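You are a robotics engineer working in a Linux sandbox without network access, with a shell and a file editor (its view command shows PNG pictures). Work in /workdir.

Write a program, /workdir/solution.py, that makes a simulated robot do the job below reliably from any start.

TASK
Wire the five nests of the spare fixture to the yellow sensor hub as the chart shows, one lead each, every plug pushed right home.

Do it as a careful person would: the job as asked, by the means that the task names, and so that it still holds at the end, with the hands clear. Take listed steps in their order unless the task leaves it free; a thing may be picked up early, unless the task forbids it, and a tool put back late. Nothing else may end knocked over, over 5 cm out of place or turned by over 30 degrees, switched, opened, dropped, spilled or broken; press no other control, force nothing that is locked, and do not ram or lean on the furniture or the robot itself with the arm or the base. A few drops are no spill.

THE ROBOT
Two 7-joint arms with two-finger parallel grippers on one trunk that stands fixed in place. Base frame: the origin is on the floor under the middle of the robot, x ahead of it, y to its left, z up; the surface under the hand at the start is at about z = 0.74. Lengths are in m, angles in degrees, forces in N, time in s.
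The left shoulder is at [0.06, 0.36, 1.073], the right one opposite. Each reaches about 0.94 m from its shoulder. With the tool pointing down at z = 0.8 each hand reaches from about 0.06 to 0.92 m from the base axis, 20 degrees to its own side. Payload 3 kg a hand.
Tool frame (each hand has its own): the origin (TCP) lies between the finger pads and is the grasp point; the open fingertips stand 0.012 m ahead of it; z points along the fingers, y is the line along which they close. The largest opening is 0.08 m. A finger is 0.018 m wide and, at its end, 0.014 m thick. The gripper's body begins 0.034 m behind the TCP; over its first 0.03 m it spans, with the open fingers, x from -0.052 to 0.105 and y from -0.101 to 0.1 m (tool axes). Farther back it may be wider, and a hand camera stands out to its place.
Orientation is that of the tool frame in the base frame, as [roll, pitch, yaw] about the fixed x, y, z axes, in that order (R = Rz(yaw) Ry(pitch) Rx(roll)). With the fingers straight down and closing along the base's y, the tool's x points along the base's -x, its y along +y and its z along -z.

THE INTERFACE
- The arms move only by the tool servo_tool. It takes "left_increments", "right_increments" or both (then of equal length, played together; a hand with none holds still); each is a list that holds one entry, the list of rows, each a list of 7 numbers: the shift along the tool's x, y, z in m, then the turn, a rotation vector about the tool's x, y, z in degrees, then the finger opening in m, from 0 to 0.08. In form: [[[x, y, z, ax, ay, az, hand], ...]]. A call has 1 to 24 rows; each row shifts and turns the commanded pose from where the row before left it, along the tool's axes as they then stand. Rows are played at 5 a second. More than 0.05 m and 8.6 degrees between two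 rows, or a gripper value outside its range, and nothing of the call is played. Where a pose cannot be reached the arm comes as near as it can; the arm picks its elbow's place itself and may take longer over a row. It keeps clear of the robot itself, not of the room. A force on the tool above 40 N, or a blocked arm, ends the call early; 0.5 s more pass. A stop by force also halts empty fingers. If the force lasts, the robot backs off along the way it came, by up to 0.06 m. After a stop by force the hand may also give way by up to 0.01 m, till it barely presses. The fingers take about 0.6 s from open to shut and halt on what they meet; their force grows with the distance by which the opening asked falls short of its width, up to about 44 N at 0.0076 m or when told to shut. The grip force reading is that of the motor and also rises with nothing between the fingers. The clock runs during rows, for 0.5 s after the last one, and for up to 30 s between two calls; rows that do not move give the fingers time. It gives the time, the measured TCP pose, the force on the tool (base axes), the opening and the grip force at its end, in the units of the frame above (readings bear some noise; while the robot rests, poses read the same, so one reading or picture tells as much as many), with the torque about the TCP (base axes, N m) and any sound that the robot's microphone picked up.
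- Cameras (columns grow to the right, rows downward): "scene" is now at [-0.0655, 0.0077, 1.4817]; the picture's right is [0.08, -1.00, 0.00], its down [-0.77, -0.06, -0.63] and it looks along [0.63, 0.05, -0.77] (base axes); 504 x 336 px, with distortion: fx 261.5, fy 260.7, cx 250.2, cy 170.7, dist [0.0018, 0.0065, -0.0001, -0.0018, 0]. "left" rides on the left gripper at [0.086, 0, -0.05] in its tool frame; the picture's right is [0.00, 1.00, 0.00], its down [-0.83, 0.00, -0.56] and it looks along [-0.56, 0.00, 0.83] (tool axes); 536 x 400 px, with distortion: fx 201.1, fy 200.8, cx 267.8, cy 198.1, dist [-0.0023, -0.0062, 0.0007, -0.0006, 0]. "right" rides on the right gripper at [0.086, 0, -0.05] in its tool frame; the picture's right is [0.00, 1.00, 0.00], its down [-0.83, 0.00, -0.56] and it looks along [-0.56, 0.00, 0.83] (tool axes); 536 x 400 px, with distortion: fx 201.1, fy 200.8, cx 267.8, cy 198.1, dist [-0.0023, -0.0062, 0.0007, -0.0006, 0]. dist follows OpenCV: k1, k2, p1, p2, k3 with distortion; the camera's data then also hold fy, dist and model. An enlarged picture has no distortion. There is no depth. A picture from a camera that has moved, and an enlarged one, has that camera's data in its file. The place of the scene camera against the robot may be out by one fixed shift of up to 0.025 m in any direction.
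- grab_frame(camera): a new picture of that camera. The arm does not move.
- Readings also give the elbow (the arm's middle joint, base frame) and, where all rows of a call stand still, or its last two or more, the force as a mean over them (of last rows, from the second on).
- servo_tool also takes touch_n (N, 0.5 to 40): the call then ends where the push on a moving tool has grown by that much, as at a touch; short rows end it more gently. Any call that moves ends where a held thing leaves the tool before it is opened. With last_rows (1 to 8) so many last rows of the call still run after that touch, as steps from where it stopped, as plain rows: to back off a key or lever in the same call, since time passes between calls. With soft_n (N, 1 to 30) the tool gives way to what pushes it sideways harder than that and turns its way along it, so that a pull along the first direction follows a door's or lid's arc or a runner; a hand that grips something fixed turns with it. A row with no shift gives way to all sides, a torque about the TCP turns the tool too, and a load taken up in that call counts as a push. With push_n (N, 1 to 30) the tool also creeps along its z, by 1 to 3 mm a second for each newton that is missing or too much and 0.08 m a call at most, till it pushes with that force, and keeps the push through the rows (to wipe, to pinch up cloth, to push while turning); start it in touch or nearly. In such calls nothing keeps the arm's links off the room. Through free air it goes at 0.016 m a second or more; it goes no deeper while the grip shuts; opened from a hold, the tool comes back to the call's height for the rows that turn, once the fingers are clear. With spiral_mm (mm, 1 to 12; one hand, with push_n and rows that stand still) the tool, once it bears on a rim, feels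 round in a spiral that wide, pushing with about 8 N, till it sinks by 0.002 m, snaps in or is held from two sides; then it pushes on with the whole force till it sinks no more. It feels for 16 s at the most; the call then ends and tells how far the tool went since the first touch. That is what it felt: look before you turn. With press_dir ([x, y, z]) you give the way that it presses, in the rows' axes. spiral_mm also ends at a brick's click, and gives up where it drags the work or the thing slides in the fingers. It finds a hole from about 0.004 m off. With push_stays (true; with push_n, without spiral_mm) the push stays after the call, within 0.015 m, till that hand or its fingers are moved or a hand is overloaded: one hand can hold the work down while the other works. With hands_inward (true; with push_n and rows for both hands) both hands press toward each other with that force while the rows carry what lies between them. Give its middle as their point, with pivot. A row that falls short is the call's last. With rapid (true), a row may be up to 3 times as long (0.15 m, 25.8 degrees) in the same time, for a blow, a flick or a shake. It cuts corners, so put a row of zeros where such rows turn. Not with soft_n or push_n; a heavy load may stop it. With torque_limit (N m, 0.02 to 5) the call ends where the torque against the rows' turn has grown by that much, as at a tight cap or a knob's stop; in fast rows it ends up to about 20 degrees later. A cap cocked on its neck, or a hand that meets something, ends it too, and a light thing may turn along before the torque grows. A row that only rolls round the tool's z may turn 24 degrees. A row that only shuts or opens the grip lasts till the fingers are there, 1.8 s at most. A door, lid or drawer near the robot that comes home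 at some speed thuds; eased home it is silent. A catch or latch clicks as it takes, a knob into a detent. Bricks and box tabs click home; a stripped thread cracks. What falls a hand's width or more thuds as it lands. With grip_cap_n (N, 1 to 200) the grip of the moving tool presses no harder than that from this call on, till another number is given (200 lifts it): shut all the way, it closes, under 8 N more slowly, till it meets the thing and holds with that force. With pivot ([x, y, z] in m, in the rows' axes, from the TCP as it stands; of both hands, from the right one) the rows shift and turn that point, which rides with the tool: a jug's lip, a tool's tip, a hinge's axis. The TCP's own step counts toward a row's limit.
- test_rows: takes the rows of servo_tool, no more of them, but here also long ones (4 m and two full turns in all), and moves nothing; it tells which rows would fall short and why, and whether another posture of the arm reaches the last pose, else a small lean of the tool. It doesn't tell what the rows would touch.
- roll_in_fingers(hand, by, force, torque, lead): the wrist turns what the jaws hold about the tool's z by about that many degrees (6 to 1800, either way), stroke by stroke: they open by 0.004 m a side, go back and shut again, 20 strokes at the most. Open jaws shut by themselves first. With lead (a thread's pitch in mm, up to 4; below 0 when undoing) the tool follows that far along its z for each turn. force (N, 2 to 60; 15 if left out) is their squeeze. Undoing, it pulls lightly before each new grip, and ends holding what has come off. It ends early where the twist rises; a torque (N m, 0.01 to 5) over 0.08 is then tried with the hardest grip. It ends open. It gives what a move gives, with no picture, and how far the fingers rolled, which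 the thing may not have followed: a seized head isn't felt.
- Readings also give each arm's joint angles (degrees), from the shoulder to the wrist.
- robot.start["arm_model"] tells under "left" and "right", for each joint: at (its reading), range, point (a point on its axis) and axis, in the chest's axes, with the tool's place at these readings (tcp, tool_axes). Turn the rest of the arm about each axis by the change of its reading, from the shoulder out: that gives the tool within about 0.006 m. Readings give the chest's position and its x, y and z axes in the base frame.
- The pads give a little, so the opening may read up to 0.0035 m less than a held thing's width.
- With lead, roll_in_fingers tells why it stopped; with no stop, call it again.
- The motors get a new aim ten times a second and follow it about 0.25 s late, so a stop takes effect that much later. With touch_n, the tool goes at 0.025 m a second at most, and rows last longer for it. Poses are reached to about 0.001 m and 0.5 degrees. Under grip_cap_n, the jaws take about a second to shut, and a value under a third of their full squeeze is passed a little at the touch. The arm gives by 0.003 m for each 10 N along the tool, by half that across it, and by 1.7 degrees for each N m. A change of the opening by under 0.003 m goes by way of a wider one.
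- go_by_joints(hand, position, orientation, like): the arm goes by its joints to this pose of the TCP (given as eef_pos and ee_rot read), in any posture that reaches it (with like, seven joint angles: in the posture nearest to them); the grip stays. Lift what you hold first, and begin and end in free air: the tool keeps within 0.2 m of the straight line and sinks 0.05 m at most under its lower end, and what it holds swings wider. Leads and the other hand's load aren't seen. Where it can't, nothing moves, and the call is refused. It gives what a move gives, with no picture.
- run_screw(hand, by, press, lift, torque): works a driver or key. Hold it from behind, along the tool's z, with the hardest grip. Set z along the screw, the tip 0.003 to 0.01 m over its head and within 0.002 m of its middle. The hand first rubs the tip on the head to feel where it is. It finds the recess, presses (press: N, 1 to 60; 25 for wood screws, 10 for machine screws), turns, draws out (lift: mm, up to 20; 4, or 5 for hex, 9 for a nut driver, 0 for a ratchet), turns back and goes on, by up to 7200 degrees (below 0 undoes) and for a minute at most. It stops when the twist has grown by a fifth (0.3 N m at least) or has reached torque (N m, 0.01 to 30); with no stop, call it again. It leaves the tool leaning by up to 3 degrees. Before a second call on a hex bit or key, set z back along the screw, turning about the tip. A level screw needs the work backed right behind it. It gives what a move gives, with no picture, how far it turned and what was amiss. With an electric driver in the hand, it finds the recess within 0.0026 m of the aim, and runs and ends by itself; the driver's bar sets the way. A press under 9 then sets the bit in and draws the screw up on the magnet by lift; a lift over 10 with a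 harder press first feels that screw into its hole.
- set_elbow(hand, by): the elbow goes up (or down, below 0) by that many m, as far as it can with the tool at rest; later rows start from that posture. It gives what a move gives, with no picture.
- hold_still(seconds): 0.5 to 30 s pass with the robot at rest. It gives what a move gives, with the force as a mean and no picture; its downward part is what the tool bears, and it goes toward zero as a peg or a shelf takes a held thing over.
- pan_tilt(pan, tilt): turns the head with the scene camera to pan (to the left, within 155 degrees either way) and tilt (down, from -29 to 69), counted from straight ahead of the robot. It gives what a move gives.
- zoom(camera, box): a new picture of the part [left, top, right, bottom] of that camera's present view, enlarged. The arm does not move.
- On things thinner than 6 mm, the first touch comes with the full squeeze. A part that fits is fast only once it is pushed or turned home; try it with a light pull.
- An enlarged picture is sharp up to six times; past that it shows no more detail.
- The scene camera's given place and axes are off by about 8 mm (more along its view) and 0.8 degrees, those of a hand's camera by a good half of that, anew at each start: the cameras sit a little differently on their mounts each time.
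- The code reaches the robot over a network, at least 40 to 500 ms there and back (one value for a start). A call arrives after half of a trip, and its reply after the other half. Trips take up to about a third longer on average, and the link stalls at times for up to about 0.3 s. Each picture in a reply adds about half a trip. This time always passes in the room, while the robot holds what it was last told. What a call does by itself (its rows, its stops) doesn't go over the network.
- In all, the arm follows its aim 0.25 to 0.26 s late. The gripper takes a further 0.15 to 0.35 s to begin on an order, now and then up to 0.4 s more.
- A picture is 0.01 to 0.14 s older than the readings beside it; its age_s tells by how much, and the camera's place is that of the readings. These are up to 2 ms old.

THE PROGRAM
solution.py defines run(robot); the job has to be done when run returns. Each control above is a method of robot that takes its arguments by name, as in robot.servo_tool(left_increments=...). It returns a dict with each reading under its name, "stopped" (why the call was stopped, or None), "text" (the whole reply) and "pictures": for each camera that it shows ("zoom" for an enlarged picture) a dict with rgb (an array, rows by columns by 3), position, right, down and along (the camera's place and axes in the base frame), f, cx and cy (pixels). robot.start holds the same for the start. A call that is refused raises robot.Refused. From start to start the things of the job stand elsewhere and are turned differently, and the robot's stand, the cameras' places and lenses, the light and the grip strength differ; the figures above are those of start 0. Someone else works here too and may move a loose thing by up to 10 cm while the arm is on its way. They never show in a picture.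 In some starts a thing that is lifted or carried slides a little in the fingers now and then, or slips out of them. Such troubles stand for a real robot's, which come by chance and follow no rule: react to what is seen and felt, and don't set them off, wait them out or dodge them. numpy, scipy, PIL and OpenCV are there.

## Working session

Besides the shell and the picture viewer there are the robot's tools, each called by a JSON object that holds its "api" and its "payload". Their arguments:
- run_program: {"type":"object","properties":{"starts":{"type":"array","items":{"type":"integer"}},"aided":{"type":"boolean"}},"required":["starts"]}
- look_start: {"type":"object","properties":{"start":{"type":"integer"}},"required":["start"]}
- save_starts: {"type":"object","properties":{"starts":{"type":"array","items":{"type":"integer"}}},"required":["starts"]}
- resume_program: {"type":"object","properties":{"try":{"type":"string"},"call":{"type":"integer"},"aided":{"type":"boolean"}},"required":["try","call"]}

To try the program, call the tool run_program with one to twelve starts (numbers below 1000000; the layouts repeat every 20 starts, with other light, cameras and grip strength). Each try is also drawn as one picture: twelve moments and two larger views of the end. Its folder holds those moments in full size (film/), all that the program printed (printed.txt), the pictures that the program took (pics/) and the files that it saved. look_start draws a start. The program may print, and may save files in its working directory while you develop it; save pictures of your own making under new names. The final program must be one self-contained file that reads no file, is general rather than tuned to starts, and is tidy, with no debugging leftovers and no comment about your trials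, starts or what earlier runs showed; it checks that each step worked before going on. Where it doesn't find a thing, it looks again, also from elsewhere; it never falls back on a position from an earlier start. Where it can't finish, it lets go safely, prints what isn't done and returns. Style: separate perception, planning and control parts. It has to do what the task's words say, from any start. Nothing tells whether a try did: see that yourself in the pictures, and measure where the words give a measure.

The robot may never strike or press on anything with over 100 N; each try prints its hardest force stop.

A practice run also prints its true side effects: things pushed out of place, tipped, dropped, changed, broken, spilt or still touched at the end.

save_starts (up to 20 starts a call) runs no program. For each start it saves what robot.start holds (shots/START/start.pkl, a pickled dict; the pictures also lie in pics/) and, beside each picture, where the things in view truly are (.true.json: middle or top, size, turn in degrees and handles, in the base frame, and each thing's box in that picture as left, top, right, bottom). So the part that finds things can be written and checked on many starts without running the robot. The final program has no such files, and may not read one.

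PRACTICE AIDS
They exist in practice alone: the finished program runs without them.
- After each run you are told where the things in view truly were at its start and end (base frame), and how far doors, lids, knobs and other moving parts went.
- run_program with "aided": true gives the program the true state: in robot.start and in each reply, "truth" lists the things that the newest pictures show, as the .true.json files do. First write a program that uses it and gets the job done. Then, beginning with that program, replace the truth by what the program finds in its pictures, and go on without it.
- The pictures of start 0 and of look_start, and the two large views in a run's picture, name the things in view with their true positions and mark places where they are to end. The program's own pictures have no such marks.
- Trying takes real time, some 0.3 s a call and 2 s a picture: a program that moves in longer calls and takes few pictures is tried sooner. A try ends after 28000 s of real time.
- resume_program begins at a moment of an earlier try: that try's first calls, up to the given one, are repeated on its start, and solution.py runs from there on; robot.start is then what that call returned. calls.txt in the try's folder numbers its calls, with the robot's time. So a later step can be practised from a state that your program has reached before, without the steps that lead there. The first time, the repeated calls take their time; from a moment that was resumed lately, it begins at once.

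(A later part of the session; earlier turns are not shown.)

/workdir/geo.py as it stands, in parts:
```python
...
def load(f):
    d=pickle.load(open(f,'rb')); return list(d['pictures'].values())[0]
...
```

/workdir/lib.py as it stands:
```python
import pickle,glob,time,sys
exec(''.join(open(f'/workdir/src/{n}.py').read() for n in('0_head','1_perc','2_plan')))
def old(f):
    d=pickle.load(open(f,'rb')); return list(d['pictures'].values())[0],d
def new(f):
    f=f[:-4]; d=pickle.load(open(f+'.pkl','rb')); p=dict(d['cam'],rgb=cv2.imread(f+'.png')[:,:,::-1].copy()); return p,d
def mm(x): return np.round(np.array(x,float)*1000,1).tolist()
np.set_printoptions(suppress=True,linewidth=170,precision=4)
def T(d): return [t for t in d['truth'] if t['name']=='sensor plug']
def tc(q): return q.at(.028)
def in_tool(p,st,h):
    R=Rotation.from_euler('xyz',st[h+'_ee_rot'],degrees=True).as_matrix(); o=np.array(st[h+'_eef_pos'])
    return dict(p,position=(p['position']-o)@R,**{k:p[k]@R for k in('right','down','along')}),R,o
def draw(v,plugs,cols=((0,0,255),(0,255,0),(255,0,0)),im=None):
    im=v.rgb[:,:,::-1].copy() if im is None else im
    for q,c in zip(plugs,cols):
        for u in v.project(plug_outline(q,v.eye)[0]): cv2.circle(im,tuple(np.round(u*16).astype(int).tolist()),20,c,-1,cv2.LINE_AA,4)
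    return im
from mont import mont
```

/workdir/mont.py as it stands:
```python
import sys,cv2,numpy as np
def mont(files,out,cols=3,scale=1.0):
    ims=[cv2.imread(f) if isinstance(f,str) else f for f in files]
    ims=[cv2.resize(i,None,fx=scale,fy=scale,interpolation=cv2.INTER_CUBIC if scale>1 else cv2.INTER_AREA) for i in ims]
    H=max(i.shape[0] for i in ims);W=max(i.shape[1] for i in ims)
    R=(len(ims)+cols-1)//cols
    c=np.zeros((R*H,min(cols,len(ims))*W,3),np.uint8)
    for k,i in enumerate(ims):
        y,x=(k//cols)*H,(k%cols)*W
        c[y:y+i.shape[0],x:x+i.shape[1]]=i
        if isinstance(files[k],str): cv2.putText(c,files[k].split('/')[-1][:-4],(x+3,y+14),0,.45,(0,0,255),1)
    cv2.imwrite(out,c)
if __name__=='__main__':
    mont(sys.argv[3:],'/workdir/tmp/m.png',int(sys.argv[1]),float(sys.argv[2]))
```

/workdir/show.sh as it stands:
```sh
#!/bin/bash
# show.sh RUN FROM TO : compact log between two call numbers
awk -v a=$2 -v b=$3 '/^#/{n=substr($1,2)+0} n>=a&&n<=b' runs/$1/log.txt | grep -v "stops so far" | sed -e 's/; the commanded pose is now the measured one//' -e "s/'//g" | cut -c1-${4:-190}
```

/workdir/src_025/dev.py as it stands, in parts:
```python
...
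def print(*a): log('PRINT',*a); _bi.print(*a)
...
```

{"api": "run_program", "payload": {"starts": [134,122,138,135,136,120,133,129,121,128,137,131], "aided": true}}

```text
start 134: the program ran to its end; ended at 1420 s after 694 calls; force stops 0; side effects: none; picture: runs/027_start134/film.png
truly, at the start (base frame, m): sensor lead middle [0.562, 0.363, 0.743]; sensor plug middle [0.722, 0.358, 0.747], turned -97.0 degrees; sensor plug middle [0.658, 0.329, 0.747], turned -97.0 degrees; sensor lead middle [0.464, 0.301, 0.743]; sensor plug middle [0.623, 0.286, 0.747], turned -101.0 degrees; sensor plug middle [0.557, 0.261, 0.747], turned -101.0 degrees; sensor lead middle [0.548, 0.231, 0.743]; sensor plug middle [0.706, 0.255, 0.747], turned -90.0 degrees; sensor plug middle [0.647, 0.219, 0.747], turned -90.0 degrees; sensor lead middle [0.515, -0.335, 0.743]; sensor plug middle [0.674, -0.347, 0.747], turned -100.0 degrees; sensor plug middle [0.609, -0.372, 0.747], turned -100.0 degrees; sensor lead middle [0.51, -0.419, 0.743]; sensor plug middle [0.669, -0.436, 0.747], turned -101.0 degrees; sensor plug middle [0.603, -0.46, 0.747], turned -101.0 degrees; wiring chart middle [0.902, -0.197, 0.873], turned -73.0 degrees
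truly, at the end (base frame, m): sensor lead middle [0.495, 0.012, 0.821]; sensor plug middle [0.483, -0.133, 0.79], turned -10.0 degrees; sensor plug middle [0.568, 0.096, 0.79], turned 146.0 degrees; sensor lead middle [0.492, -0.044, 0.808]; sensor plug middle [0.568, 0.003, 0.79], turned 168.0 degrees; sensor plug middle [0.483, 0.028, 0.79], turned -100.0 degrees; sensor lead middle [0.56, -0.178, 0.819]; sensor plug middle [0.568, -0.09, 0.79], turned 35.0 degrees; sensor plug middle [0.484, -0.188, 0.79], turned -10.0 degrees; sensor lead middle [0.56, -0.158, 0.843]; sensor plug middle [0.483, -0.08, 0.79], turned 172.0 degrees; sensor plug middle [0.567, -0.276, 0.79], turned 79.0 degrees; sensor lead middle [0.505, -0.081, 0.884]; sensor plug middle [0.568, -0.183, 0.79], turned 81.0 degrees; sensor plug middle [0.483, -0.026, 0.79], turned 124.0 degrees
nest 1 to hub D: a move ended early: stopped in row 1 (left hand): the held thing left the tool; the commanded pose is now the measured one
All five leads are wired.

start 122: the program ran to its end; ended at 2363 s after 1194 calls; force stops 0; side effects: none; picture: runs/027_start122/film.png
truly, at the start (base frame, m): sensor lead middle [0.71, 0.384, 0.743]; sensor plug middle [0.866, 0.415, 0.747], turned -81.0 degrees; sensor plug middle [0.812, 0.37, 0.747], turned -81.0 degrees; sensor lead middle [0.503, 0.33, 0.743]; sensor plug middle [0.662, 0.347, 0.747], turned -89.0 degrees; sensor plug middle [0.602, 0.31, 0.747], turned -89.0 degrees; sensor lead middle [0.664, 0.337, 0.748]; sensor plug middle [0.811, 0.293, 0.747], turned -104.0 degrees; sensor plug middle [0.744, 0.272, 0.747], turned -104.0 degrees; sensor lead middle [0.701, -0.253, 0.743]; sensor plug middle [0.842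, -0.184, 0.747], turned -74.0 degrees; sensor plug middle [0.794, -0.234, 0.747], turned -74.0 degrees; sensor lead middle [0.604, -0.237, 0.747]; sensor plug middle [0.753, -0.289, 0.747], turned -113.0 degrees; sensor plug middle [0.684, -0.299, 0.747], turned -113.0 degrees
truly, at the end (base frame, m): sensor lead middle [0.567, -0.127, 0.873]; sensor plug middle [0.532, 0.02, 0.79], turned -10.0 degrees; sensor plug middle [0.618, -0.176, 0.79], turned 14.0 degrees; sensor lead middle [0.639, 0.16, 0.852]; sensor plug middle [0.534, 0.129, 0.79], turned -163.0 degrees; sensor plug middle [0.619, 0.104, 0.791], turned 12.0 degrees; sensor lead middle [0.567, 0.013, 0.822]; sensor plug middle [0.533, -0.088, 0.79], turned -12.0 degrees; sensor plug middle [0.618, 0.01, 0.79], turned 133.0 degrees; sensor lead middle [0.556, 0.106, 0.883]; sensor plug middle [0.533, -0.033, 0.79], turned -21.0 degrees; sensor plug middle [0.618, 0.196, 0.79], turned 8.0 degrees; sensor lead middle [0.6, 0.026, 0.899]; sensor plug middle [0.618, -0.083, 0.79], turned 121.0 degrees; sensor plug middle [0.533, 0.074, 0.79], turned 121.0 degrees
nest 5 to hub C: the cable has no room round it
nest 5 to hub C: the cable has no room round it
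nest 5 to hub C: the lead is caught fast
nest 5 to hub C: the cable has no room round it
nest 5 to hub C: the cable has no room round it
nest 5 to hub C: the cable has no room round it
nest 5 to hub C: the lead is caught fast
nest 5 to hub C: the cable has no room round it
nest 5 to hub C: the cable has no room round it
nest 5 to hub C: the caught plug does not lie well in the fingers
nest 5 to hub C: the caught plug does not lie well in the fingers
nest 5 to hub C: the caught plug does not lie well in the fingers
nest 5 to hub C: the caught plug does not lie well in the fingers
All five leads are wired.

start 138: the program ran to its end; ended at 2322 s after 1060 calls; force stops 0; side effects: sw lead a on the floor; sw lead b on the floor; picture: runs/027_start138/film.png
truly, at the start (base frame, m): sensor lead middle [0.629, 0.427, 0.743]; sensor plug middle [0.788, 0.441, 0.747], turned -90.0 degrees; sensor plug middle [0.728, 0.406, 0.747], turned -90.0 degrees; sensor lead middle [0.411, 0.387, 0.743]; sensor plug middle [0.565, 0.344, 0.747], turned -111.0 degrees; sensor plug middle [0.497, 0.332, 0.748], turned -110.0 degrees; sensor lead middle [0.42, 0.347, 0.744]; sensor plug middle [0.557, 0.26, 0.747], turned -126.0 degrees; sensor plug middle [0.482, 0.27, 0.747], turned -128.0 degrees; sensor lead middle [0.445, -0.354, 0.743]; sensor plug middle [0.598, -0.307, 0.747], turned -78.0 degrees; sensor plug middle [0.546, -0.354, 0.747], turned -78.0 degrees; sensor lead middle [0.402, -0.429, 0.743]; sensor plug middle [0.562, -0.416, 0.747], turned -91.0 degrees; sensor plug middle [0.501, -0.451, 0.747], turned -91.0 degrees; wiring chart middle [0.885, -0.007, 0.873], turned -79.0 degrees
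truly, at the end (base frame, m): sensor lead middle [0.498, 0.049, 0.883]; sensor plug middle [0.483, -0.084, 0.79], turned -15.0 degrees; sensor plug middle [0.568, 0.146, 0.79], turned 146.0 degrees; sensor lead middle [0.471, -0.071, 0.804]; sensor plug middle [0.568, -0.04, 0.79], turned -11.0 degrees; sensor plug middle [0.483, -0.138, 0.79], turned 169.0 degrees; sensor lead middle [0.5, -0.078, 0.826]; sensor plug middle [0.483, 0.024, 0.79], turned 118.0 degrees; sensor plug middle [0.568, -0.133, 0.79], turned 125.0 degrees; sensor lead middle [0.474, 0.035, 0.819]; sensor plug middle [0.568, 0.053, 0.79], turned 56.0 degrees; sensor plug middle [0.484, 0.078, 0.791], turned -170.0 degrees
nest 3 to hub E: from close by, no plug is seen to hang still
nest 5 to hub C: the cable has no room round it
nest 5 to hub C: the cable has no room round it
nest 5 to hub C: the cable has no room round it
nest 5 to hub C: the cable has no room round it
nest 5 to hub C: the cable has no room round it
nest 5 to hub C: the lead is caught fast
nest 5 to hub C: the cable has no room round it
nest 5 to hub C: the cable has no room round it
nest 5 to hub C: the cable has no room round it
nest 5 to hub C: the cable has no room round it
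nest 5 to hub C: the cable has no room round it
nest 5 to hub C: the cable has no room round it
nest 5 to hub C: the cable has no room round it
nest 5 to hub C: the cable has no room round it
nest 5 to hub C: the cable has no room round it
nest 5 to hub C: the cable has no room round it
nest 5 to hub C: the cable has no room round it
nest 5 to hub C: the cable has no room round it
Giving up, as too many steps have failed. Not done: nest 5 to hub C.

start 135: the program ran to its end; ended at 1535 s after 698 calls; force stops 0; side effects: none; picture: runs/027_start135/film.png
truly, at the start (base frame, m): sensor lead middle [0.404, 0.314, 0.743]; sensor plug middle [0.564, 0.322, 0.747], turned -93.0 degrees; sensor plug middle [0.502, 0.288, 0.747], turned -93.0 degrees; sensor lead middle [0.446, 0.268, 0.743]; sensor plug middle [0.607, 0.275, 0.747], turned -101.0 degrees; sensor plug middle [0.541, 0.25, 0.747], turned -101.0 degrees; sensor lead middle [0.542, 0.149, 0.743]; sensor plug middle [0.692, 0.203, 0.747], turned -73.0 degrees; sensor plug middle [0.645, 0.151, 0.747], turned -73.0 degrees; sensor lead middle [0.467, -0.45, 0.743]; sensor plug middle [0.619, -0.402, 0.747], turned -78.0 degrees; sensor plug middle [0.568, -0.45, 0.747], turned -78.0 degrees; sensor lead middle [0.451, -0.601, 0.743]; sensor plug middle [0.583, -0.511, 0.747], turned -61.0 degrees; sensor plug middle [0.548, -0.572, 0.747], turned -61.0 degrees; wiring chart middle [0.836, -0.045, 0.873], turned -93.0 degrees
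truly, at the end (base frame, m): sensor lead middle [0.511, -0.082, 0.861]; sensor plug middle [0.518, 0.046, 0.79], turned 124.0 degrees; sensor plug middle [0.433, -0.184, 0.79], turned -12.0 degrees; sensor lead middle [0.489, -0.136, 0.865]; sensor plug middle [0.433, -0.076, 0.79], turned -76.0 degrees; sensor plug middle [0.518, -0.233, 0.79], turned 171.0 degrees; sensor lead middle [0.446, -0.254, 0.828]; sensor plug middle [0.433, -0.13, 0.79], turned 170.0 degrees; sensor plug middle [0.518, -0.326, 0.79], turned 179.0 degrees; sensor lead middle [0.431, -0.186, 0.806]; sensor plug middle [0.518, -0.14, 0.79], turned -4.0 degrees; sensor plug middle [0.433, -0.238, 0.79], turned 11.0 degrees; sensor lead middle [0.427, -0.058, 0.814]; sensor plug middle [0.518, -0.047, 0.79], turned 58.0 degrees; sensor plug middle [0.434, -0.021, 0.79], turned -170.0 degrees
All five leads are wired.

start 136: the program ran to its end; ended at 1844 s after 873 calls; force stops 0; side effects: none; picture: runs/027_start136/film.png
truly, at the start (base frame, m): sensor lead middle [0.402, 0.323, 0.743]; sensor plug middle [0.559, 0.351, 0.747], turned -85.0 degrees; sensor plug middle [0.502, 0.31, 0.747], turned -85.0 degrees; sensor lead middle [0.459, 0.21, 0.743]; sensor plug middle [0.615, 0.243, 0.747], turned -83.0 degrees; sensor plug middle [0.56, 0.2, 0.747], turned -83.0 degrees; sensor lead middle [0.49, 0.152, 0.743]; sensor plug middle [0.65, 0.158, 0.747], turned -93.0 degrees; sensor plug middle [0.588, 0.125, 0.747], turned -93.0 degrees; sensor lead middle [0.428, -0.388, 0.748]; sensor plug middle [0.568, -0.386, 0.747], turned -115.0 degrees; sensor plug middle [0.498, -0.391, 0.747], turned -119.0 degrees; sensor lead middle [0.5, -0.452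, 0.745]; sensor plug middle [0.659, -0.469, 0.747], turned -101.0 degrees; sensor plug middle [0.593, -0.492, 0.747], turned -102.0 degrees; wiring chart middle [0.84, -0.084, 0.873], turned -85.0 degrees
truly, at the end (base frame, m): sensor lead middle [0.422, -0.045, 0.846]; sensor plug middle [0.432, -0.183, 0.791], turned -11.0 degrees; sensor plug middle [0.518, 0.046, 0.79], turned 144.0 degrees; sensor lead middle [0.429, -0.171, 0.812]; sensor plug middle [0.518, -0.233, 0.79], turned 171.0 degrees; sensor plug middle [0.433, -0.075, 0.79], turned -102.0 degrees; sensor lead middle [0.436, -0.268, 0.83]; sensor plug middle [0.433, -0.129, 0.79], turned 61.0 degrees; sensor plug middle [0.518, -0.326, 0.79], turned -10.0 degrees; sensor lead middle [0.489, -0.09, 0.868]; sensor plug middle [0.433, -0.022, 0.79], turned -35.0 degrees; sensor plug middle [0.518, -0.047, 0.79], turned -167.0 degrees; sensor lead middle [0.533, -0.205, 0.824]; sensor plug middle [0.434, -0.238, 0.79], turned 34.0 degrees; sensor plug middle [0.518, -0.14, 0.79], turned 12.0 degrees
nest 2 to hub A: a move ended early: stopped in row 16 (right hand): the held thing left the tool; the commanded pose is now the measured one
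nest 2 to hub A: the caught plug does not lie well in the fingers
nest 1 to hub D: the lead has slipped out
nest 5 to hub C: the lead has slipped out
nest 5 to hub C: a move ended early: stopped in row 14 (left hand): the held thing left the tool; the commanded pose is now the measured one
All five leads are wired.

start 120: the program ran to its end; ended at 1776 s after 826 calls; force stops 0; side effects: none; picture: runs/027_start120/film.png
truly, at the start (base frame, m): sensor lead middle [0.559, 0.531, 0.743]; sensor plug middle [0.706, 0.467, 0.747], turned -119.0 degrees; sensor plug middle [0.636, 0.464, 0.747], turned -119.0 degrees; sensor lead middle [0.446, 0.417, 0.743]; sensor plug middle [0.604, 0.398, 0.747], turned -102.0 degrees; sensor plug middle [0.538, 0.376, 0.747], turned -102.0 degrees; sensor lead middle [0.497, 0.335, 0.743]; sensor plug middle [0.656, 0.313, 0.747], turned -103.0 degrees; sensor plug middle [0.589, 0.292, 0.747], turned -103.0 degrees; sensor lead middle [0.613, -0.274, 0.743]; sensor plug middle [0.727, -0.17, 0.747], turned -52.0 degrees; sensor plug middle [0.702, -0.235, 0.747], turned -52.0 degrees; sensor lead middle [0.488, -0.316, 0.743]; sensor plug middle [0.626, -0.396, 0.747], turned -126.0 degrees; sensor plug middle [0.556, -0.391, 0.747], turned -126.0 degrees
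truly, at the end (base frame, m): sensor lead middle [0.495, 0.022, 0.853]; sensor plug middle [0.433, 0.074, 0.79], turned -101.0 degrees; sensor plug middle [0.518, -0.083, 0.79], turned 168.0 degrees; sensor lead middle [0.488, -0.075, 0.82]; sensor plug middle [0.518, 0.01, 0.79], turned 53.0 degrees; sensor plug middle [0.433, -0.088, 0.79], turned -10.0 degrees; sensor lead middle [0.453, -0.119, 0.878]; sensor plug middle [0.433, 0.02, 0.79], turned 55.0 degrees; sensor plug middle [0.518, -0.176, 0.79], turned -10.0 degrees; sensor lead middle [0.46, 0.076, 0.841]; sensor plug middle [0.518, 0.196, 0.79], turned -61.0 degrees; sensor plug middle [0.433, -0.034, 0.79], turned -56.0 degrees; sensor lead middle [0.434, 0.123, 0.857]; sensor plug middle [0.518, 0.103, 0.79], turned 60.0 degrees; sensor plug middle [0.433, 0.129, 0.79], turned -168.0 degrees
nest 2 to hub A: the lead has slipped out
nest 4 to hub B: from close by, the plug is gone or has no room round it
nest 1 to hub D: from close by, the plug is gone or has no room round it
All five leads are wired.

start 133: the program ran to its end; ended at 1398 s after 693 calls; force stops 0; side effects: none; picture: runs/027_start133/film.png
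truly, at the start (base frame, m): sensor lead middle [0.665, 0.337, 0.743]; sensor plug middle [0.815, 0.392, 0.747], turned -76.0 degrees; sensor plug middle [0.766, 0.342, 0.747], turned -76.0 degrees; sensor lead middle [0.541, 0.299, 0.744]; sensor plug middle [0.701, 0.297, 0.748], turned -94.0 degrees; sensor plug middle [0.638, 0.268, 0.747], turned -96.0 degrees; sensor lead middle [0.701, 0.197, 0.743]; sensor plug middle [0.84, 0.261, 0.747], turned -60.0 degrees; sensor plug middle [0.806, 0.2, 0.747], turned -60.0 degrees; sensor lead middle [0.546, -0.312, 0.743]; sensor plug middle [0.703, -0.344, 0.747], turned -113.0 degrees; sensor plug middle [0.633, -0.354, 0.747], turned -113.0 degrees; sensor lead middle [0.641, -0.5, 0.743]; sensor plug middle [0.783, -0.427, 0.747], turned -68.0 degrees; sensor plug middle [0.741, -0.483, 0.747], turned -68.0 degrees; wiring chart middle [0.958, -0.143, 0.873], turned -71.0 degrees
truly, at the end (base frame, m): sensor lead middle [0.582, -0.159, 0.854]; sensor plug middle [0.533, -0.08, 0.79], turned -96.0 degrees; sensor plug middle [0.618, -0.276, 0.79], turned -169.0 degrees; sensor lead middle [0.562, -0.028, 0.8]; sensor plug middle [0.618, 0.003, 0.79], turned 170.0 degrees; sensor plug middle [0.533, 0.028, 0.79], turned -76.0 degrees; sensor lead middle [0.523, -0.135, 0.824]; sensor plug middle [0.533, -0.188, 0.79], turned -12.0 degrees; sensor plug middle [0.618, -0.09, 0.79], turned -100.0 degrees; sensor lead middle [0.531, -0.143, 0.834]; sensor plug middle [0.533, -0.027, 0.79], turned 101.0 degrees; sensor plug middle [0.618, -0.183, 0.79], turned 160.0 degrees; sensor lead middle [0.592, -0.039, 0.849]; sensor plug middle [0.618, 0.096, 0.79], turned -7.0 degrees; sensor plug middle [0.533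, -0.133, 0.79], turned -99.0 degrees
nest 2 to hub A: the lead has slipped out
All five leads are wired.

start 129: the program ran to its end; ended at 1561 s after 792 calls; force stops 0; side effects: none; picture: runs/027_start129/film.png
truly, at the start (base frame, m): sensor lead middle [0.457, 0.335, 0.743]; sensor plug middle [0.617, 0.345, 0.747], turned -92.0 degrees; sensor plug middle [0.556, 0.311, 0.747], turned -92.0 degrees; sensor lead middle [0.54, 0.325, 0.747]; sensor plug middle [0.675, 0.248, 0.747], turned -119.0 degrees; sensor plug middle [0.604, 0.246, 0.747], turned -119.0 degrees; sensor lead middle [0.49, 0.192, 0.743]; sensor plug middle [0.65, 0.187, 0.747], turned -97.0 degrees; sensor plug middle [0.586, 0.159, 0.747], turned -97.0 degrees; sensor lead middle [0.442, -0.322, 0.743]; sensor plug middle [0.586, -0.392, 0.747], turned -121.0 degrees; sensor plug middle [0.516, -0.392, 0.747], turned -121.0 degrees; sensor lead middle [0.443, -0.562, 0.743]; sensor plug middle [0.586, -0.489, 0.747], turned -69.0 degrees; sensor plug middle [0.543, -0.545, 0.747], turned -69.0 degrees; wiring chart middle [0.941, -0.157, 0.873], turned -88.0 degrees
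truly, at the end (base frame, m): sensor lead middle [0.483, -0.251, 0.864]; sensor plug middle [0.568, -0.326, 0.79], turned 168.0 degrees; sensor plug middle [0.483, -0.13, 0.79], turned -73.0 degrees; sensor lead middle [0.467, -0.045, 0.85]; sensor plug middle [0.482, -0.184, 0.79], turned -24.0 degrees; sensor plug middle [0.568, 0.046, 0.79], turned 147.0 degrees; sensor lead middle [0.482, -0.061, 0.841]; sensor plug middle [0.568, -0.047, 0.79], turned 169.0 degrees; sensor plug middle [0.483, -0.022, 0.79], turned -169.0 degrees; sensor lead middle [0.547, -0.23, 0.841]; sensor plug middle [0.568, -0.14, 0.79], turned -168.0 degrees; sensor plug middle [0.483, -0.238, 0.79], turned -58.0 degrees; sensor lead middle [0.539, -0.137, 0.912]; sensor plug middle [0.569, -0.233, 0.79], turned 115.0 degrees; sensor plug middle [0.483, -0.076, 0.79], turned 145.0 degrees
nest 2 to hub A: a move ended early: stopped in row 19 (right hand): the held thing left the tool; the commanded pose is now the measured one
nest 4 to hub B: the caught plug does not lie well in the fingers
nest 5 to hub C: the caught plug has slid in the fingers
All five leads are wired.

start 121: the program ran to its end; ended at 1431 s after 672 calls; force stops 0; side effects: none; picture: runs/027_start121/film.png
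truly, at the start (base frame, m): sensor lead middle [0.566, 0.488, 0.743]; sensor plug middle [0.718, 0.438, 0.747], turned -114.0 degrees; sensor plug middle [0.649, 0.429, 0.747], turned -114.0 degrees; sensor lead middle [0.569, 0.302, 0.743]; sensor plug middle [0.712, 0.374, 0.747], turned -74.0 degrees; sensor plug middle [0.669, 0.318, 0.747], turned -68.0 degrees; sensor lead middle [0.567, 0.324, 0.745]; sensor plug middle [0.716, 0.264, 0.747], turned -106.0 degrees; sensor plug middle [0.637, 0.254, 0.748], turned -123.0 degrees; sensor lead middle [0.608, -0.327, 0.743]; sensor plug middle [0.756, -0.266, 0.747], turned -73.0 degrees; sensor plug middle [0.709, -0.318, 0.747], turned -73.0 degrees; sensor lead middle [0.618, -0.373, 0.744]; sensor plug middle [0.773, -0.374, 0.747], turned -119.0 degrees; sensor plug middle [0.703, -0.377, 0.748], turned -119.0 degrees; wiring chart middle [0.912, 0.091, 0.873], turned -104.0 degrees
truly, at the end (base frame, m): sensor lead middle [0.563, 0.014, 0.861]; sensor plug middle [0.568, 0.146, 0.79], turned 123.0 degrees; sensor plug middle [0.483, -0.084, 0.79], turned -11.0 degrees; sensor lead middle [0.488, 0.015, 0.822]; sensor plug middle [0.568, 0.053, 0.79], turned 167.0 degrees; sensor plug middle [0.483, 0.078, 0.79], turned -102.0 degrees; sensor lead middle [0.553, -0.031, 0.863]; sensor plug middle [0.483, 0.024, 0.79], turned -100.0 degrees; sensor plug middle [0.568, -0.133, 0.79], turned 169.0 degrees; sensor lead middle [0.585, -0.112, 0.832]; sensor plug middle [0.483, -0.138, 0.79], turned 11.0 degrees; sensor plug middle [0.568, -0.04, 0.79], turned -11.0 degrees; sensor lead middle [0.494, -0.137, 0.884]; sensor plug middle [0.567, -0.226, 0.79], turned 58.0 degrees; sensor plug middle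 [0.484, -0.03, 0.791], turned -145.0 degrees
All five leads are wired.

start 128: the program ran to its end; ended at 1442 s after 696 calls; force stops 0; side effects: none; picture: runs/027_start128/film.png
truly, at the start (base frame, m): sensor lead middle [0.436, 0.404, 0.745]; sensor plug middle [0.595, 0.421, 0.747], turned -90.0 degrees; sensor plug middle [0.535, 0.384, 0.747], turned -88.0 degrees; sensor lead middle [0.597, 0.403, 0.746]; sensor plug middle [0.746, 0.438, 0.747], turned -73.0 degrees; sensor plug middle [0.699, 0.386, 0.747], turned -73.0 degrees; sensor lead middle [0.497, 0.357, 0.743]; sensor plug middle [0.653, 0.323, 0.747], turned -108.0 degrees; sensor plug middle [0.585, 0.307, 0.747], turned -108.0 degrees; sensor lead middle [0.596, -0.187, 0.766]; sensor plug middle [0.715, -0.283, 0.747], turned -129.0 degrees; sensor plug middle [0.646, -0.273, 0.747], turned -129.0 degrees; sensor lead middle [0.428, -0.324, 0.743]; sensor plug middle [0.588, -0.325, 0.747], turned -96.0 degrees; sensor plug middle [0.525, -0.355, 0.747], turned -96.0 degrees; wiring chart middle [0.883, 0.152, 0.873], turned -84.0 degrees
truly, at the end (base frame, m): sensor lead middle [0.545, 0.015, 0.835]; sensor plug middle [0.482, 0.074, 0.79], turned -100.0 degrees; sensor plug middle [0.569, -0.083, 0.79], turned 168.0 degrees; sensor lead middle [0.54, -0.057, 0.898]; sensor plug middle [0.568, -0.176, 0.79], turned -157.0 degrees; sensor plug middle [0.483, 0.02, 0.79], turned -145.0 degrees; sensor lead middle [0.49, 0.021, 0.807]; sensor plug middle [0.483, -0.087, 0.79], turned -10.0 degrees; sensor plug middle [0.568, 0.01, 0.79], turned 144.0 degrees; sensor lead middle [0.511, 0.103, 0.883]; sensor plug middle [0.483, -0.034, 0.79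], turned -103.0 degrees; sensor plug middle [0.568, 0.196, 0.79], turned 56.0 degrees; sensor lead middle [0.499, 0.088, 0.849]; sensor plug middle [0.568, 0.103, 0.79], turned 123.0 degrees; sensor plug middle [0.483, 0.128, 0.79], turned -169.0 degrees
nest 3 to hub E: a move ended early: stopped in row 14 (left hand): the held thing left the tool; the commanded pose is now the measured one
All five leads are wired.

start 137: the program ran to its end; ended at 1607 s after 724 calls; force stops 0; side effects: none; picture: runs/027_start137/film.png
truly, at the start (base frame, m): sensor lead middle [0.669, 0.425, 0.743]; sensor plug middle [0.823, 0.38, 0.747], turned -112.0 degrees; sensor plug middle [0.753, 0.369, 0.747], turned -112.0 degrees; sensor lead middle [0.61, 0.318, 0.743]; sensor plug middle [0.769, 0.305, 0.747], turned -100.0 degrees; sensor plug middle [0.704, 0.28, 0.747], turned -100.0 degrees; sensor lead middle [0.517, 0.089, 0.743]; sensor plug middle [0.637, 0.195, 0.747], turned -54.0 degrees; sensor plug middle [0.61, 0.13, 0.747], turned -54.0 degrees; sensor lead middle [0.585, -0.373, 0.745]; sensor plug middle [0.745, -0.331, 0.747], turned -79.0 degrees; sensor plug middle [0.679, -0.389, 0.748], turned -82.0 degrees; sensor lead middle [0.643, -0.416, 0.743]; sensor plug middle [0.798, -0.391, 0.747], turned -86.0 degrees; sensor plug middle [0.745, -0.428, 0.747], turned -87.0 degrees
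truly, at the end (base frame, m): sensor lead middle [0.582, -0.199, 0.871]; sensor plug middle [0.668, -0.276, 0.79], turned 169.0 degrees; sensor plug middle [0.583, -0.08, 0.79], turned -101.0 degrees; sensor lead middle [0.59, -0.042, 0.807]; sensor plug middle [0.668, 0.003, 0.79], turned -12.0 degrees; sensor plug middle [0.583, 0.028, 0.79], turned -32.0 degrees; sensor lead middle [0.594, -0.133, 0.804]; sensor plug middle [0.583, -0.188, 0.79], turned -13.0 degrees; sensor plug middle [0.668, -0.09, 0.79], turned -101.0 degrees; sensor lead middle [0.624, -0.036, 0.844]; sensor plug middle [0.668, 0.096, 0.79], turned -34.0 degrees; sensor plug middle [0.583, -0.134, 0.79], turned -35.0 degrees; sensor lead middle [0.564, -0.135, 0.834]; sensor plug middle [0.582, -0.026, 0.79], turned 106.0 degrees; sensor plug middle [0.668, -0.183, 0.79], turned 169.0 degrees
nest 1 to hub D: the caught plug does not lie well in the fingers
All five leads are wired.

start 131: the program ran to its end; ended at 786 s after 412 calls; force stops 0; side effects: sw lead b is still touched; picture: runs/027_start131/film.png
truly, at the start (base frame, m): sensor lead middle [0.589, 0.373, 0.743]; sensor plug middle [0.745, 0.339, 0.747], turned -108.0 degrees; sensor plug middle [0.677, 0.323, 0.747], turned -108.0 degrees; sensor lead middle [0.493, 0.306, 0.743]; sensor plug middle [0.636, 0.235, 0.747], turned -122.0 degrees; sensor plug middle [0.566, 0.236, 0.747], turned -122.0 degrees; sensor lead middle [0.705, 0.239, 0.743]; sensor plug middle [0.852, 0.177, 0.747], turned -118.0 degrees; sensor plug middle [0.782, 0.174, 0.747], turned -118.0 degrees; sensor lead middle [0.645, -0.42, 0.743]; sensor plug middle [0.804, -0.416, 0.747], turned -94.0 degrees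; sensor plug middle [0.742, -0.448, 0.747], turned -94.0 degrees; sensor lead middle [0.49, -0.596, 0.743]; sensor plug middle [0.617, -0.5, 0.747], turned -58.0 degrees; sensor plug middle [0.585, -0.562, 0.747], turned -58.0 degrees; wiring chart middle [0.921, -0.153, 0.873], turned -83.0 degrees
truly, at the end (base frame, m): sensor lead middle [0.589, 0.373, 0.743]; sensor plug middle [0.745, 0.339, 0.747], turned -108.0 degrees; sensor plug middle [0.677, 0.323, 0.747], turned -108.0 degrees; sensor lead middle [0.574, 0.246, 1.245]; sensor plug middle [0.574, 0.244, 1.014], turned -129.0 degrees; sensor plug middle [0.616, 0.27, 1.44], turned 116.0 degrees; sensor lead middle [0.543, -0.077, 0.889]; sensor plug middle [0.618, -0.047, 0.79], turned 170.0 degrees; sensor plug middle [0.533, -0.022, 0.79], turned -102.0 degrees; sensor lead middle [0.607, -0.229, 0.889]; sensor plug middle [0.618, -0.14, 0.79], turned 171.0 degrees; sensor plug middle [0.533, -0.238, 0.79], turned -37.0 degrees; sensor lead middle [0.49, -0.596, 0.743]; sensor plug middle [0.617, -0.5, 0.747], turned -58.0 degrees; sensor plug middle [0.585, -0.562, 0.747], turned -58.0 degrees
nest 4 to hub B: from close by, no plug is seen to hang still
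solution.py:370: RuntimeWarning: invalid value encountered in sqrt
  points = [plug.at(behind) + radius[:, None] * (sign * across * np.sqrt(1 - lean ** 2) + lean * near)
 ** On entry to DLASCL parameter number  4 had an illegal value
 ** On entry to DLASCL parameter number  4 had an illegal value
    raise LinAlgError("SVD did not converge in Linear Least Squares")
numpy.linalg.LinAlgError: SVD did not converge in Linear Least Squares
```

```bash
cd /workdir; grep -B12 -A28 "Traceback" runs/027_start131/log.txt | cut -c1-150 | head -60; grep -h TURN runs/027*/log.txt | awk '{print $3,$5,$6}' | sort | uniq -c; for r in runs/027_*; do grep -E "PRINT|HANG|HELD|TURN|thud" $r/log.txt | cut -c1-140 | awk -v r=${r:14} '/TURN/{t=$0; next} /HANG/{l=$0; next} /HELD/{split(l,a," ax"); h= r t " ax" a[2] " | " $0; next} /not lie well/{print h}' ; done
```

```text
 HANG 0392 None [([0.607, 0.257, 1.015], 8)]
PRINT nest 4 to hub B: from close by, no plug is seen to hang still
#394 t767.2 catch/park/glide  L13 [448,500,1100] F[0,0,0] g80.0 J[31,-36,-44,138,-26,70,-87]
#395 t769.1 catch/park go_by_joints{'hand': 'left'} L0 [450,500,1100] F[0,0,0] g80.0 J[-6,-25,-11,139,-5,65,-105]
#397 t772.6 catch/sight_plug/glide  L9 [528,329,1197] F[-1,1,-1] g80.0 J[3,-11,-10,114,27,88,-90]
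 HANG 0399 [549.1, 234.2, 1069.4] err[-13.9, 8.2, 53.4] ax[-0.05, 0.04] exp[529.9, 205.8, 1145.5] 
#400 t776.8 catch/steady_plug/glide  L8 [523,302,1096] F[0,0,0] g80.0 J[2,-19,-4,139,35,55,-70]
 HANG 0402 [554.8, 272.2, 1034.2] err[-18.9, 28.3, 19.2] ax[0.31, 0.06] 
 HANG 0404 [532.6, 299.4, 1048.7] err[-41.1, 55.1, 33.8] ax[0.35, -0.35] 
 HANG 0406 [527.3, 306.8, 1051.4] err[-46.3, 62.4, 36.6] ax[0.38, -0.34] 
 HANG 0408 [521.5, 317.3, 1056.1] err[-52.1, 73.1, 41.2] ax[0.46, -0.27] 
 HANG 0410 [525.3, 308.2, 1051.9] err[-48.5, 64.4, 37.0] ax[0.25, 0.11] 
Traceback (most recent call last):
  File "solution.py", line 1623, in run
    try: main(_SPY)
         ~~~~^^^^^^
  File "solution.py", line 1537, in run
    wiring.wire_all()
    ~~~~~~~~~~~~~~~^^
  File "solution.py", line 1125, in wire_all
    self.join(max(self.unfinished(), key=lambda ends: len(self.filled.intersection(ends))))
    ~~~~~~~~~^^^^^^^^^^^^^^^^^^^^^^^^^^^^^^^^^^^^^^^^^^^^^^^^^^^^^^^^^^^^^^^^^^^^^^^^^^^^^^
  File "solution.py", line 1136, in join
    self.next_step()
    ~~~~~~~~~~~~~~^^
  File "solution.py", line 1159, in next_step
    self.catch(OTHER[holders[0]])
    ~~~~~~~~~~^^^^^^^^^^^^^^^^^^^
  File "solution.py", line 1393, in catch
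    plug = self.steady_plug(usual, self.sight_plug(sideways, retries))
  File "solution.py", line 1373, in steady_plug
    plug = find_hanging_plug(self.cameras.around(hand, place, (0.015, 0.015, reach + 0.025)), place, reach, 12)
  File "solution.py", line 1597, in g
    r=f(*a,**k); after(r,*a); return r
  File "solution.py", line 478, in find_hanging_plug
    plug, _ = best_fit([view], [tilted(guess, view.eye, n * tilt_slack) for n in (0, -1.3, -2.6, 1.5)], *slacks)
              ~~~~~~~~^^^^^^^^^^^^^^^^^^^^^^^^^^^^^^^^^^^^^^^^^^^^^^^^^^^^^^^^^^^^^^^^^^^^^^^^^^^^^^^^^^^^^^^^^^
  File "solution.py", line 461, in best_fit
    return max((fit_plug(views, guess, shift_slack, turn_slack) for guess in guesses), key=lambda fit: fit[1])
  File "solution.py", line 461, in <genexpr>
    return max((fit_plug(views, guess, shift_slack, turn_slack) for guess in guesses), key=lambda fit: fit[1])
122 TURN right far side 1 70 -0.35 -0.11 ax[0.09, -0.01]  |  HELD 0926 right None true [-14.4, -2.2, 21.4] tilt 12
122 TURN right far side 1 70 0.22 0.22 ax[-0.11, -0.01]  |  HELD 0958 right None true [-15.5, -6.0, 19.3] tilt 12
122 TURN right far side 1 70 -0.43 -0.17 ax[-0.39, -0.02]  |  HELD 0999 right None true [-17.9, -9.4, 18.2] tilt 11
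122 TURN right far side 1 30 0.08 0.08 ax[0.1, -0.08]  |  HELD 1023 right None true [-6.2, -27.0, 19.8] tilt 12
129 TURN left far side -1 30 0.04 0.04 ax[-0.02, -0.03]  |  HELD 0391 left [-2.7, 1.2, 17.9] slant 21.0 tilt 15 true [-1.6, -0.2, 18.4] tilt 14
136 TURN right near side 1 0 -0.32 -0.13 ax[-0.36, 0.12]  |  HELD 0273 right [2.0, 1.0, 20.3] slant 21.1 tilt 16 true [2.3, -0.1, 20.2] tilt 15
137 TURN left far side 1 30 0.43 0.43 ax[0.33, -0.18]  |  HELD 0461 left None true [-11.3, 1.1, 35.7] tilt 2
```

```bash
cd /workdir && cat > t23.py <<'EOF'
from lib import *
run=sys.argv[1]; a,b=int(sys.argv[2]),int(sys.argv[3]); last=None
for f in sorted(glob.glob(f'runs/{run}/p/*pkl')):
    n=int(f.split('/')[-1][:4])
    if a<=n<=b:
        d=pickle.load(open(f,'rb'))
        s=[[int(x) for x in mm(t['centre'])] for t in T(d) if abs(t['centre'][2]-.79)>.002 and t['centre'][1]*float(sys.argv[4])>-.1]
        if s!=last: print(f.split('/')[-1][:22],s)
        last=s
EOF
python3 t23.py 027_start138 36 200 1; ./show.sh 027_start138 36 140 130 | grep -E "thud|PRINT|hand_over|carry|lift|hold_up"; ls runs/027_start138/film
```

```text
0036_g-survey-study_ch [[788, 441, 747], [728, 406, 747], [565, 344, 747], [497, 332, 748], [557, 260, 747], [482, 270, 747]]
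0064_catch-sight_plug_ [[788, 441, 747], [728, 406, 747], [534, 232, 874], [566, 289, 1072], [563, 229, 1446], [564, 209, 1006]]
0069_catch-steady_plug [[788, 441, 747], [728, 406, 747], [534, 232, 874], [566, 289, 1072], [563, 228, 1446], [564, 209, 1006]]
0076_catch-in_fingers_ [[788, 441, 747], [728, 406, 747], [537, 243, 872], [567, 289, 1072], [563, 228, 1446], [561, 212, 1004]]
0087_catch-sight_plug_ [[788, 441, 747], [728, 406, 747], [461, 313, 856], [424, 309, 933], [446, 330, 1045], [568, 310, 1441]]
0090_catch-steady_plug [[788, 441, 747], [728, 406, 747], [374, 311, 803], [369, 292, 878], [572, 213, 1029], [568, 310, 1441]]
0092_catch-steady_plug [[788, 441, 747], [728, 406, 747], [353, 325, 803], [375, 295, 878], [514, 247, 1026], [568, 310, 1441]]
0094_catch-steady_plug [[788, 441, 747], [728, 406, 747], [361, 328, 803], [373, 289, 878], [542, 304, 1027], [568, 310, 1441]]
0096_catch-steady_plug [[788, 441, 747], [728, 406, 747], [370, 318, 802], [364, 284, 878], [558, 195, 1033], [568, 310, 1441]]
0098_catch-steady_plug [[788, 441, 747], [728, 406, 747], [370, 315, 802], [363, 288, 878], [520, 314, 1030], [568, 310, 1441]]
0100_catch-steady_plug [[788, 441, 747], [728, 406, 747], [371, 323, 803], [362, 288, 878], [562, 246, 1027], [568, 310, 1441]]
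0105_catch-sight_plug_ [[788, 441, 747], [728, 406, 747], [438, 323, 937], [447, 300, 1013], [562, 265, 1027], [568, 310, 1441]]
0108_catch-sight_plug_ [[788, 441, 747], [728, 406, 747], [486, 362, 827], [490, 348, 903], [536, 269, 1026], [568, 310, 1441]]
0111_catch-steady_plug [[788, 441, 747], [728, 406, 747], [436, 291, 792], [462, 253, 868], [538, 263, 1026], [568, 310, 1441]]
0113_catch-steady_plug [[788, 441, 747], [728, 406, 747], [447, 279, 792], [470, 260, 868], [538, 262, 1026], [568, 310, 1441]]
0115_catch-steady_plug [[788, 441, 747], [728, 406, 747], [445, 277, 792], [467, 264, 868], [538, 262, 1026], [568, 310, 1441]]
0118_catch-steady_plug [[788, 441, 747], [728, 406, 747], [488, 176, 794], [516, 191, 870], [538, 262, 1026], [568, 310, 1441]]
0120_catch-steady_plug [[788, 441, 747], [728, 406, 747], [486, 174, 794], [516, 191, 870], [538, 262, 1026], [568, 310, 1441]]
0122_catch-steady_plug [[788, 441, 747], [728, 406, 747], [486, 174, 794], [515, 191, 870], [538, 262, 1026], [568, 310, 1441]]
0127_catch-in_fingers_ [[788, 441, 747], [728, 406, 747], [529, 238, 783], [570, 252, 859], [540, 264, 1024], [568, 310, 1441]]
0138_plug_in-in_finger [[788, 441, 747], [728, 406, 747], [619, -25, 796], [569, -19, 800], [567, -41, 931]]
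0141_plug_in-in_finger [[788, 441, 747], [728, 406, 747], [622, -28, 788], [580, -7, 786], [566, -40, 860]]
0166_plug_in-in_finger [[788, 441, 747], [728, 406, 747], [401, 531, 863], [405, 495, 911]]
0169_plug_in-in_finger [[788, 441, 747], [728, 406, 747], [400, 530, 863], [406, 493, 911]]
0191_pick-table_views_ [[788, 441, 747], [728, 406, 747], [403, 529, 862], [409, 493, 911]]
0192_pick-table_views_ [[788, 441, 747], [728, 406, 747], [403, 529, 862], [410, 493, 911]]
#55 t123.5 pick/lift/glide {touch_n: 5} L11 [551,265,851] F[1,1,-1] g13.8 J[-7,15,17,137,-9,28,-197]
#56 t133.9 pick/lift/glide {touch_n: 5} L22 [551,267,1065] F[0,0,0] g13.8 J[-7,-14,18,137,3,43,-206]
#57 t144.3 pick/lift/glide {touch_n: 5} L22 [552,267,1279] F[0,0,-1] g13.8 J[-5,-25,14,121,3,59,-208]
#59 t147.0 hold_up/park/glide  R2 [449,-500,1101] F[0,0,0] g80.1 J[4,-26,-22,139,-10,66,-100]
#60 t150.7 hold_up/glide  L14 [557,234,1440] F[0,0,-2] g13.8 J[74,-49,-44,121,-7,29,-206]
#79 t188.8 hand_over/glide  L22 [532,398,1210] F[0,1,0] g13.8 J[54,-52,-57,134,-2,51,-154] R22 [534,138,1210] F[1,1,0] g13.9 J[28,
#80 t194.1 hand_over/glide  L22 [519,214,1084] F[0,0,-1] g13.8 J[78,-46,-72,147,45,35,-111] R22 [558,297,1441] F[-1,0,-1] g13.9 J[
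#81 t196.0 hand_over/grip  L3 [519,214,1084] F[0,1,0] g25.9 J[78,-46,-72,147,45,35,-111]
#83 t200.4 hand_over/grip  L3 [519,214,1084] F[0,-1,0] g80.2 J[78,-46,-72,147,45,35,-111]
PRINT nest 3 to hub E: from close by, no plug is seen to hang still
#131 t281.4 carry/glide  L15 [533,329,1115] F[0,0,-1] g14.1 J[-19,-17,14,132,28,63,-122] R15 [546,219,1311] F[1,0,-1] g13.9 J[43,1
#132 t285.4 carry/glide  L15 [533,397,1180] F[0,0,-1] g14.1 J[-19,-11,9,114,14,84,-143] R15 [534,137,1181] F[0,-1,0] g13.9 J[44,4,
#133 t289.2 carry/glide  L15 [551,178,1125] F[0,-1,-1] g14.1 J[-5,-3,22,113,10,74,-141] R15 [499,-55,1126] F[0,-1,0] g13.9 J[35,-1
#134 t293.1 carry/glide  L15 [571,-41,1068] F[-1,1,-2] g14.1 J[9,26,33,85,-8,79,-136] R15 [464,-250,1072] F[1,0,0] g13.9 J[18,-27,
#135 t295.2 carry/glide  L6 [572,-40,963] F[0,0,0] g14.1 J[10,42,32,77,-5,86,-139] R6 [466,-251,952] F[0,0,0] g13.9 J[15,-14,0,158
00_0s.png
01_51s.png
02_105s.png
03_228s.png
04_355s.png
05_557s.png
06_765s.png
07_950s.png
08_1170s.png
09_1601s.png
10_1975s.png
11_2322s.png
```

```bash
cd /workdir && cat > t24.py <<'EOF'
from lib import *
import re
for run in sorted(glob.glob('runs/0[12][0-9]_*')):
    hits=[]
    for f in sorted(glob.glob(run+'/p/*sight_plug*pkl')):
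        d=pickle.load(open(f,'rb'))
        if not d.get('truth'): continue
        air=[t for t in T(d) if t['centre'][2]>.8]
        if len(air)>2: hits.append(f.split('/')[-1][:4])
    if hits or int(run.split('start')[1])%20==18: print(run,hits)
EOF
python3 t24.py; python3 t23.py 024_start98 30 100 1 | head -8;  grep -h -m3 "LYING" runs/024_start98/log.txt runs/020_start38/log.txt | cut -c1-100; python3 mont.py 2 1.5 $(ls runs/027_start138/p/00{40,41,42,43,44,45,46,47}*png 2>/dev/null)
```

```text
runs/020_start38 []
runs/024_start82 ['0066']
runs/024_start98 ['0063']
runs/026_start118 ['0061', '0090', '0110']
runs/027_start122 ['0063']
runs/027_start138 ['0064', '0087', '0105', '0108', '0215', '0238']
0033_g-survey-study_ch [[566, 344, 747], [497, 332, 748], [557, 260, 747], [482, 270, 747]]
0037_pick-table_views_ [[789, 441, 747], [728, 405, 747], [566, 344, 747], [497, 332, 748], [557, 260, 747], [482, 270, 747]]
0038_pick-table_views_ [[566, 344, 747], [497, 332, 748], [557, 260, 747], [482, 270, 747]]
0063_catch-sight_plug_ [[789, 441, 747], [728, 405, 747], [534, 233, 872], [570, 289, 1073], [562, 231, 1446], [563, 206, 1005]]
0075_catch-in_fingers_ [[789, 441, 747], [728, 405, 747], [534, 231, 868], [567, 283, 1071], [562, 231, 1446], [560, 207, 1002]]
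0085_catch-sight_plug_ [[789, 441, 747], [728, 405, 747], [460, 370, 748], [482, 296, 748], [501, 358, 1044], [568, 312, 1440]]
0088_catch-steady_plug [[789, 441, 747], [728, 405, 747], [460, 370, 748], [482, 296, 748], [534, 146, 1041], [568, 312, 1440]]
0090_catch-steady_plug [[789, 441, 747], [728, 405, 747], [460, 370, 748], [482, 296, 748], [542, 374, 1035], [568, 312, 1440]]
 LYING 0038 7 of 4 ['[791, 441] h0 err[226.5, 97.5, -0.1]', '[731, 405] h1 err[166.2, 61.3, -0.1]', 
 LYING 0038 3 of 4 ['[504, -449] h-1 err[4.7, 2.3, -0.1]', '[600, -306] h11 err[3.7, 0.7, -0.1]', '[
 LYING 0043 1 of 1 ['[555, 260] h-36 err[-0.3, 0.2, -0.2]']
 LYING 0039 6 of 5 ['[741, 417] h-1 err[14.2, 11.2, -0.1]', '[803, 453] h-2 err[76.9, 47.6, -0.1]', 
 LYING 0039 4 of 4 ['[503, -457] h0 err[3.5, -6.9, 0.0]', '[566, -422] h1 err[5.0, -6.2, 0.0]', '[55
 LYING 0044 1 of 1 ['[555, 260] h-36 err[-0.4, 0.2, -0.2]']
```

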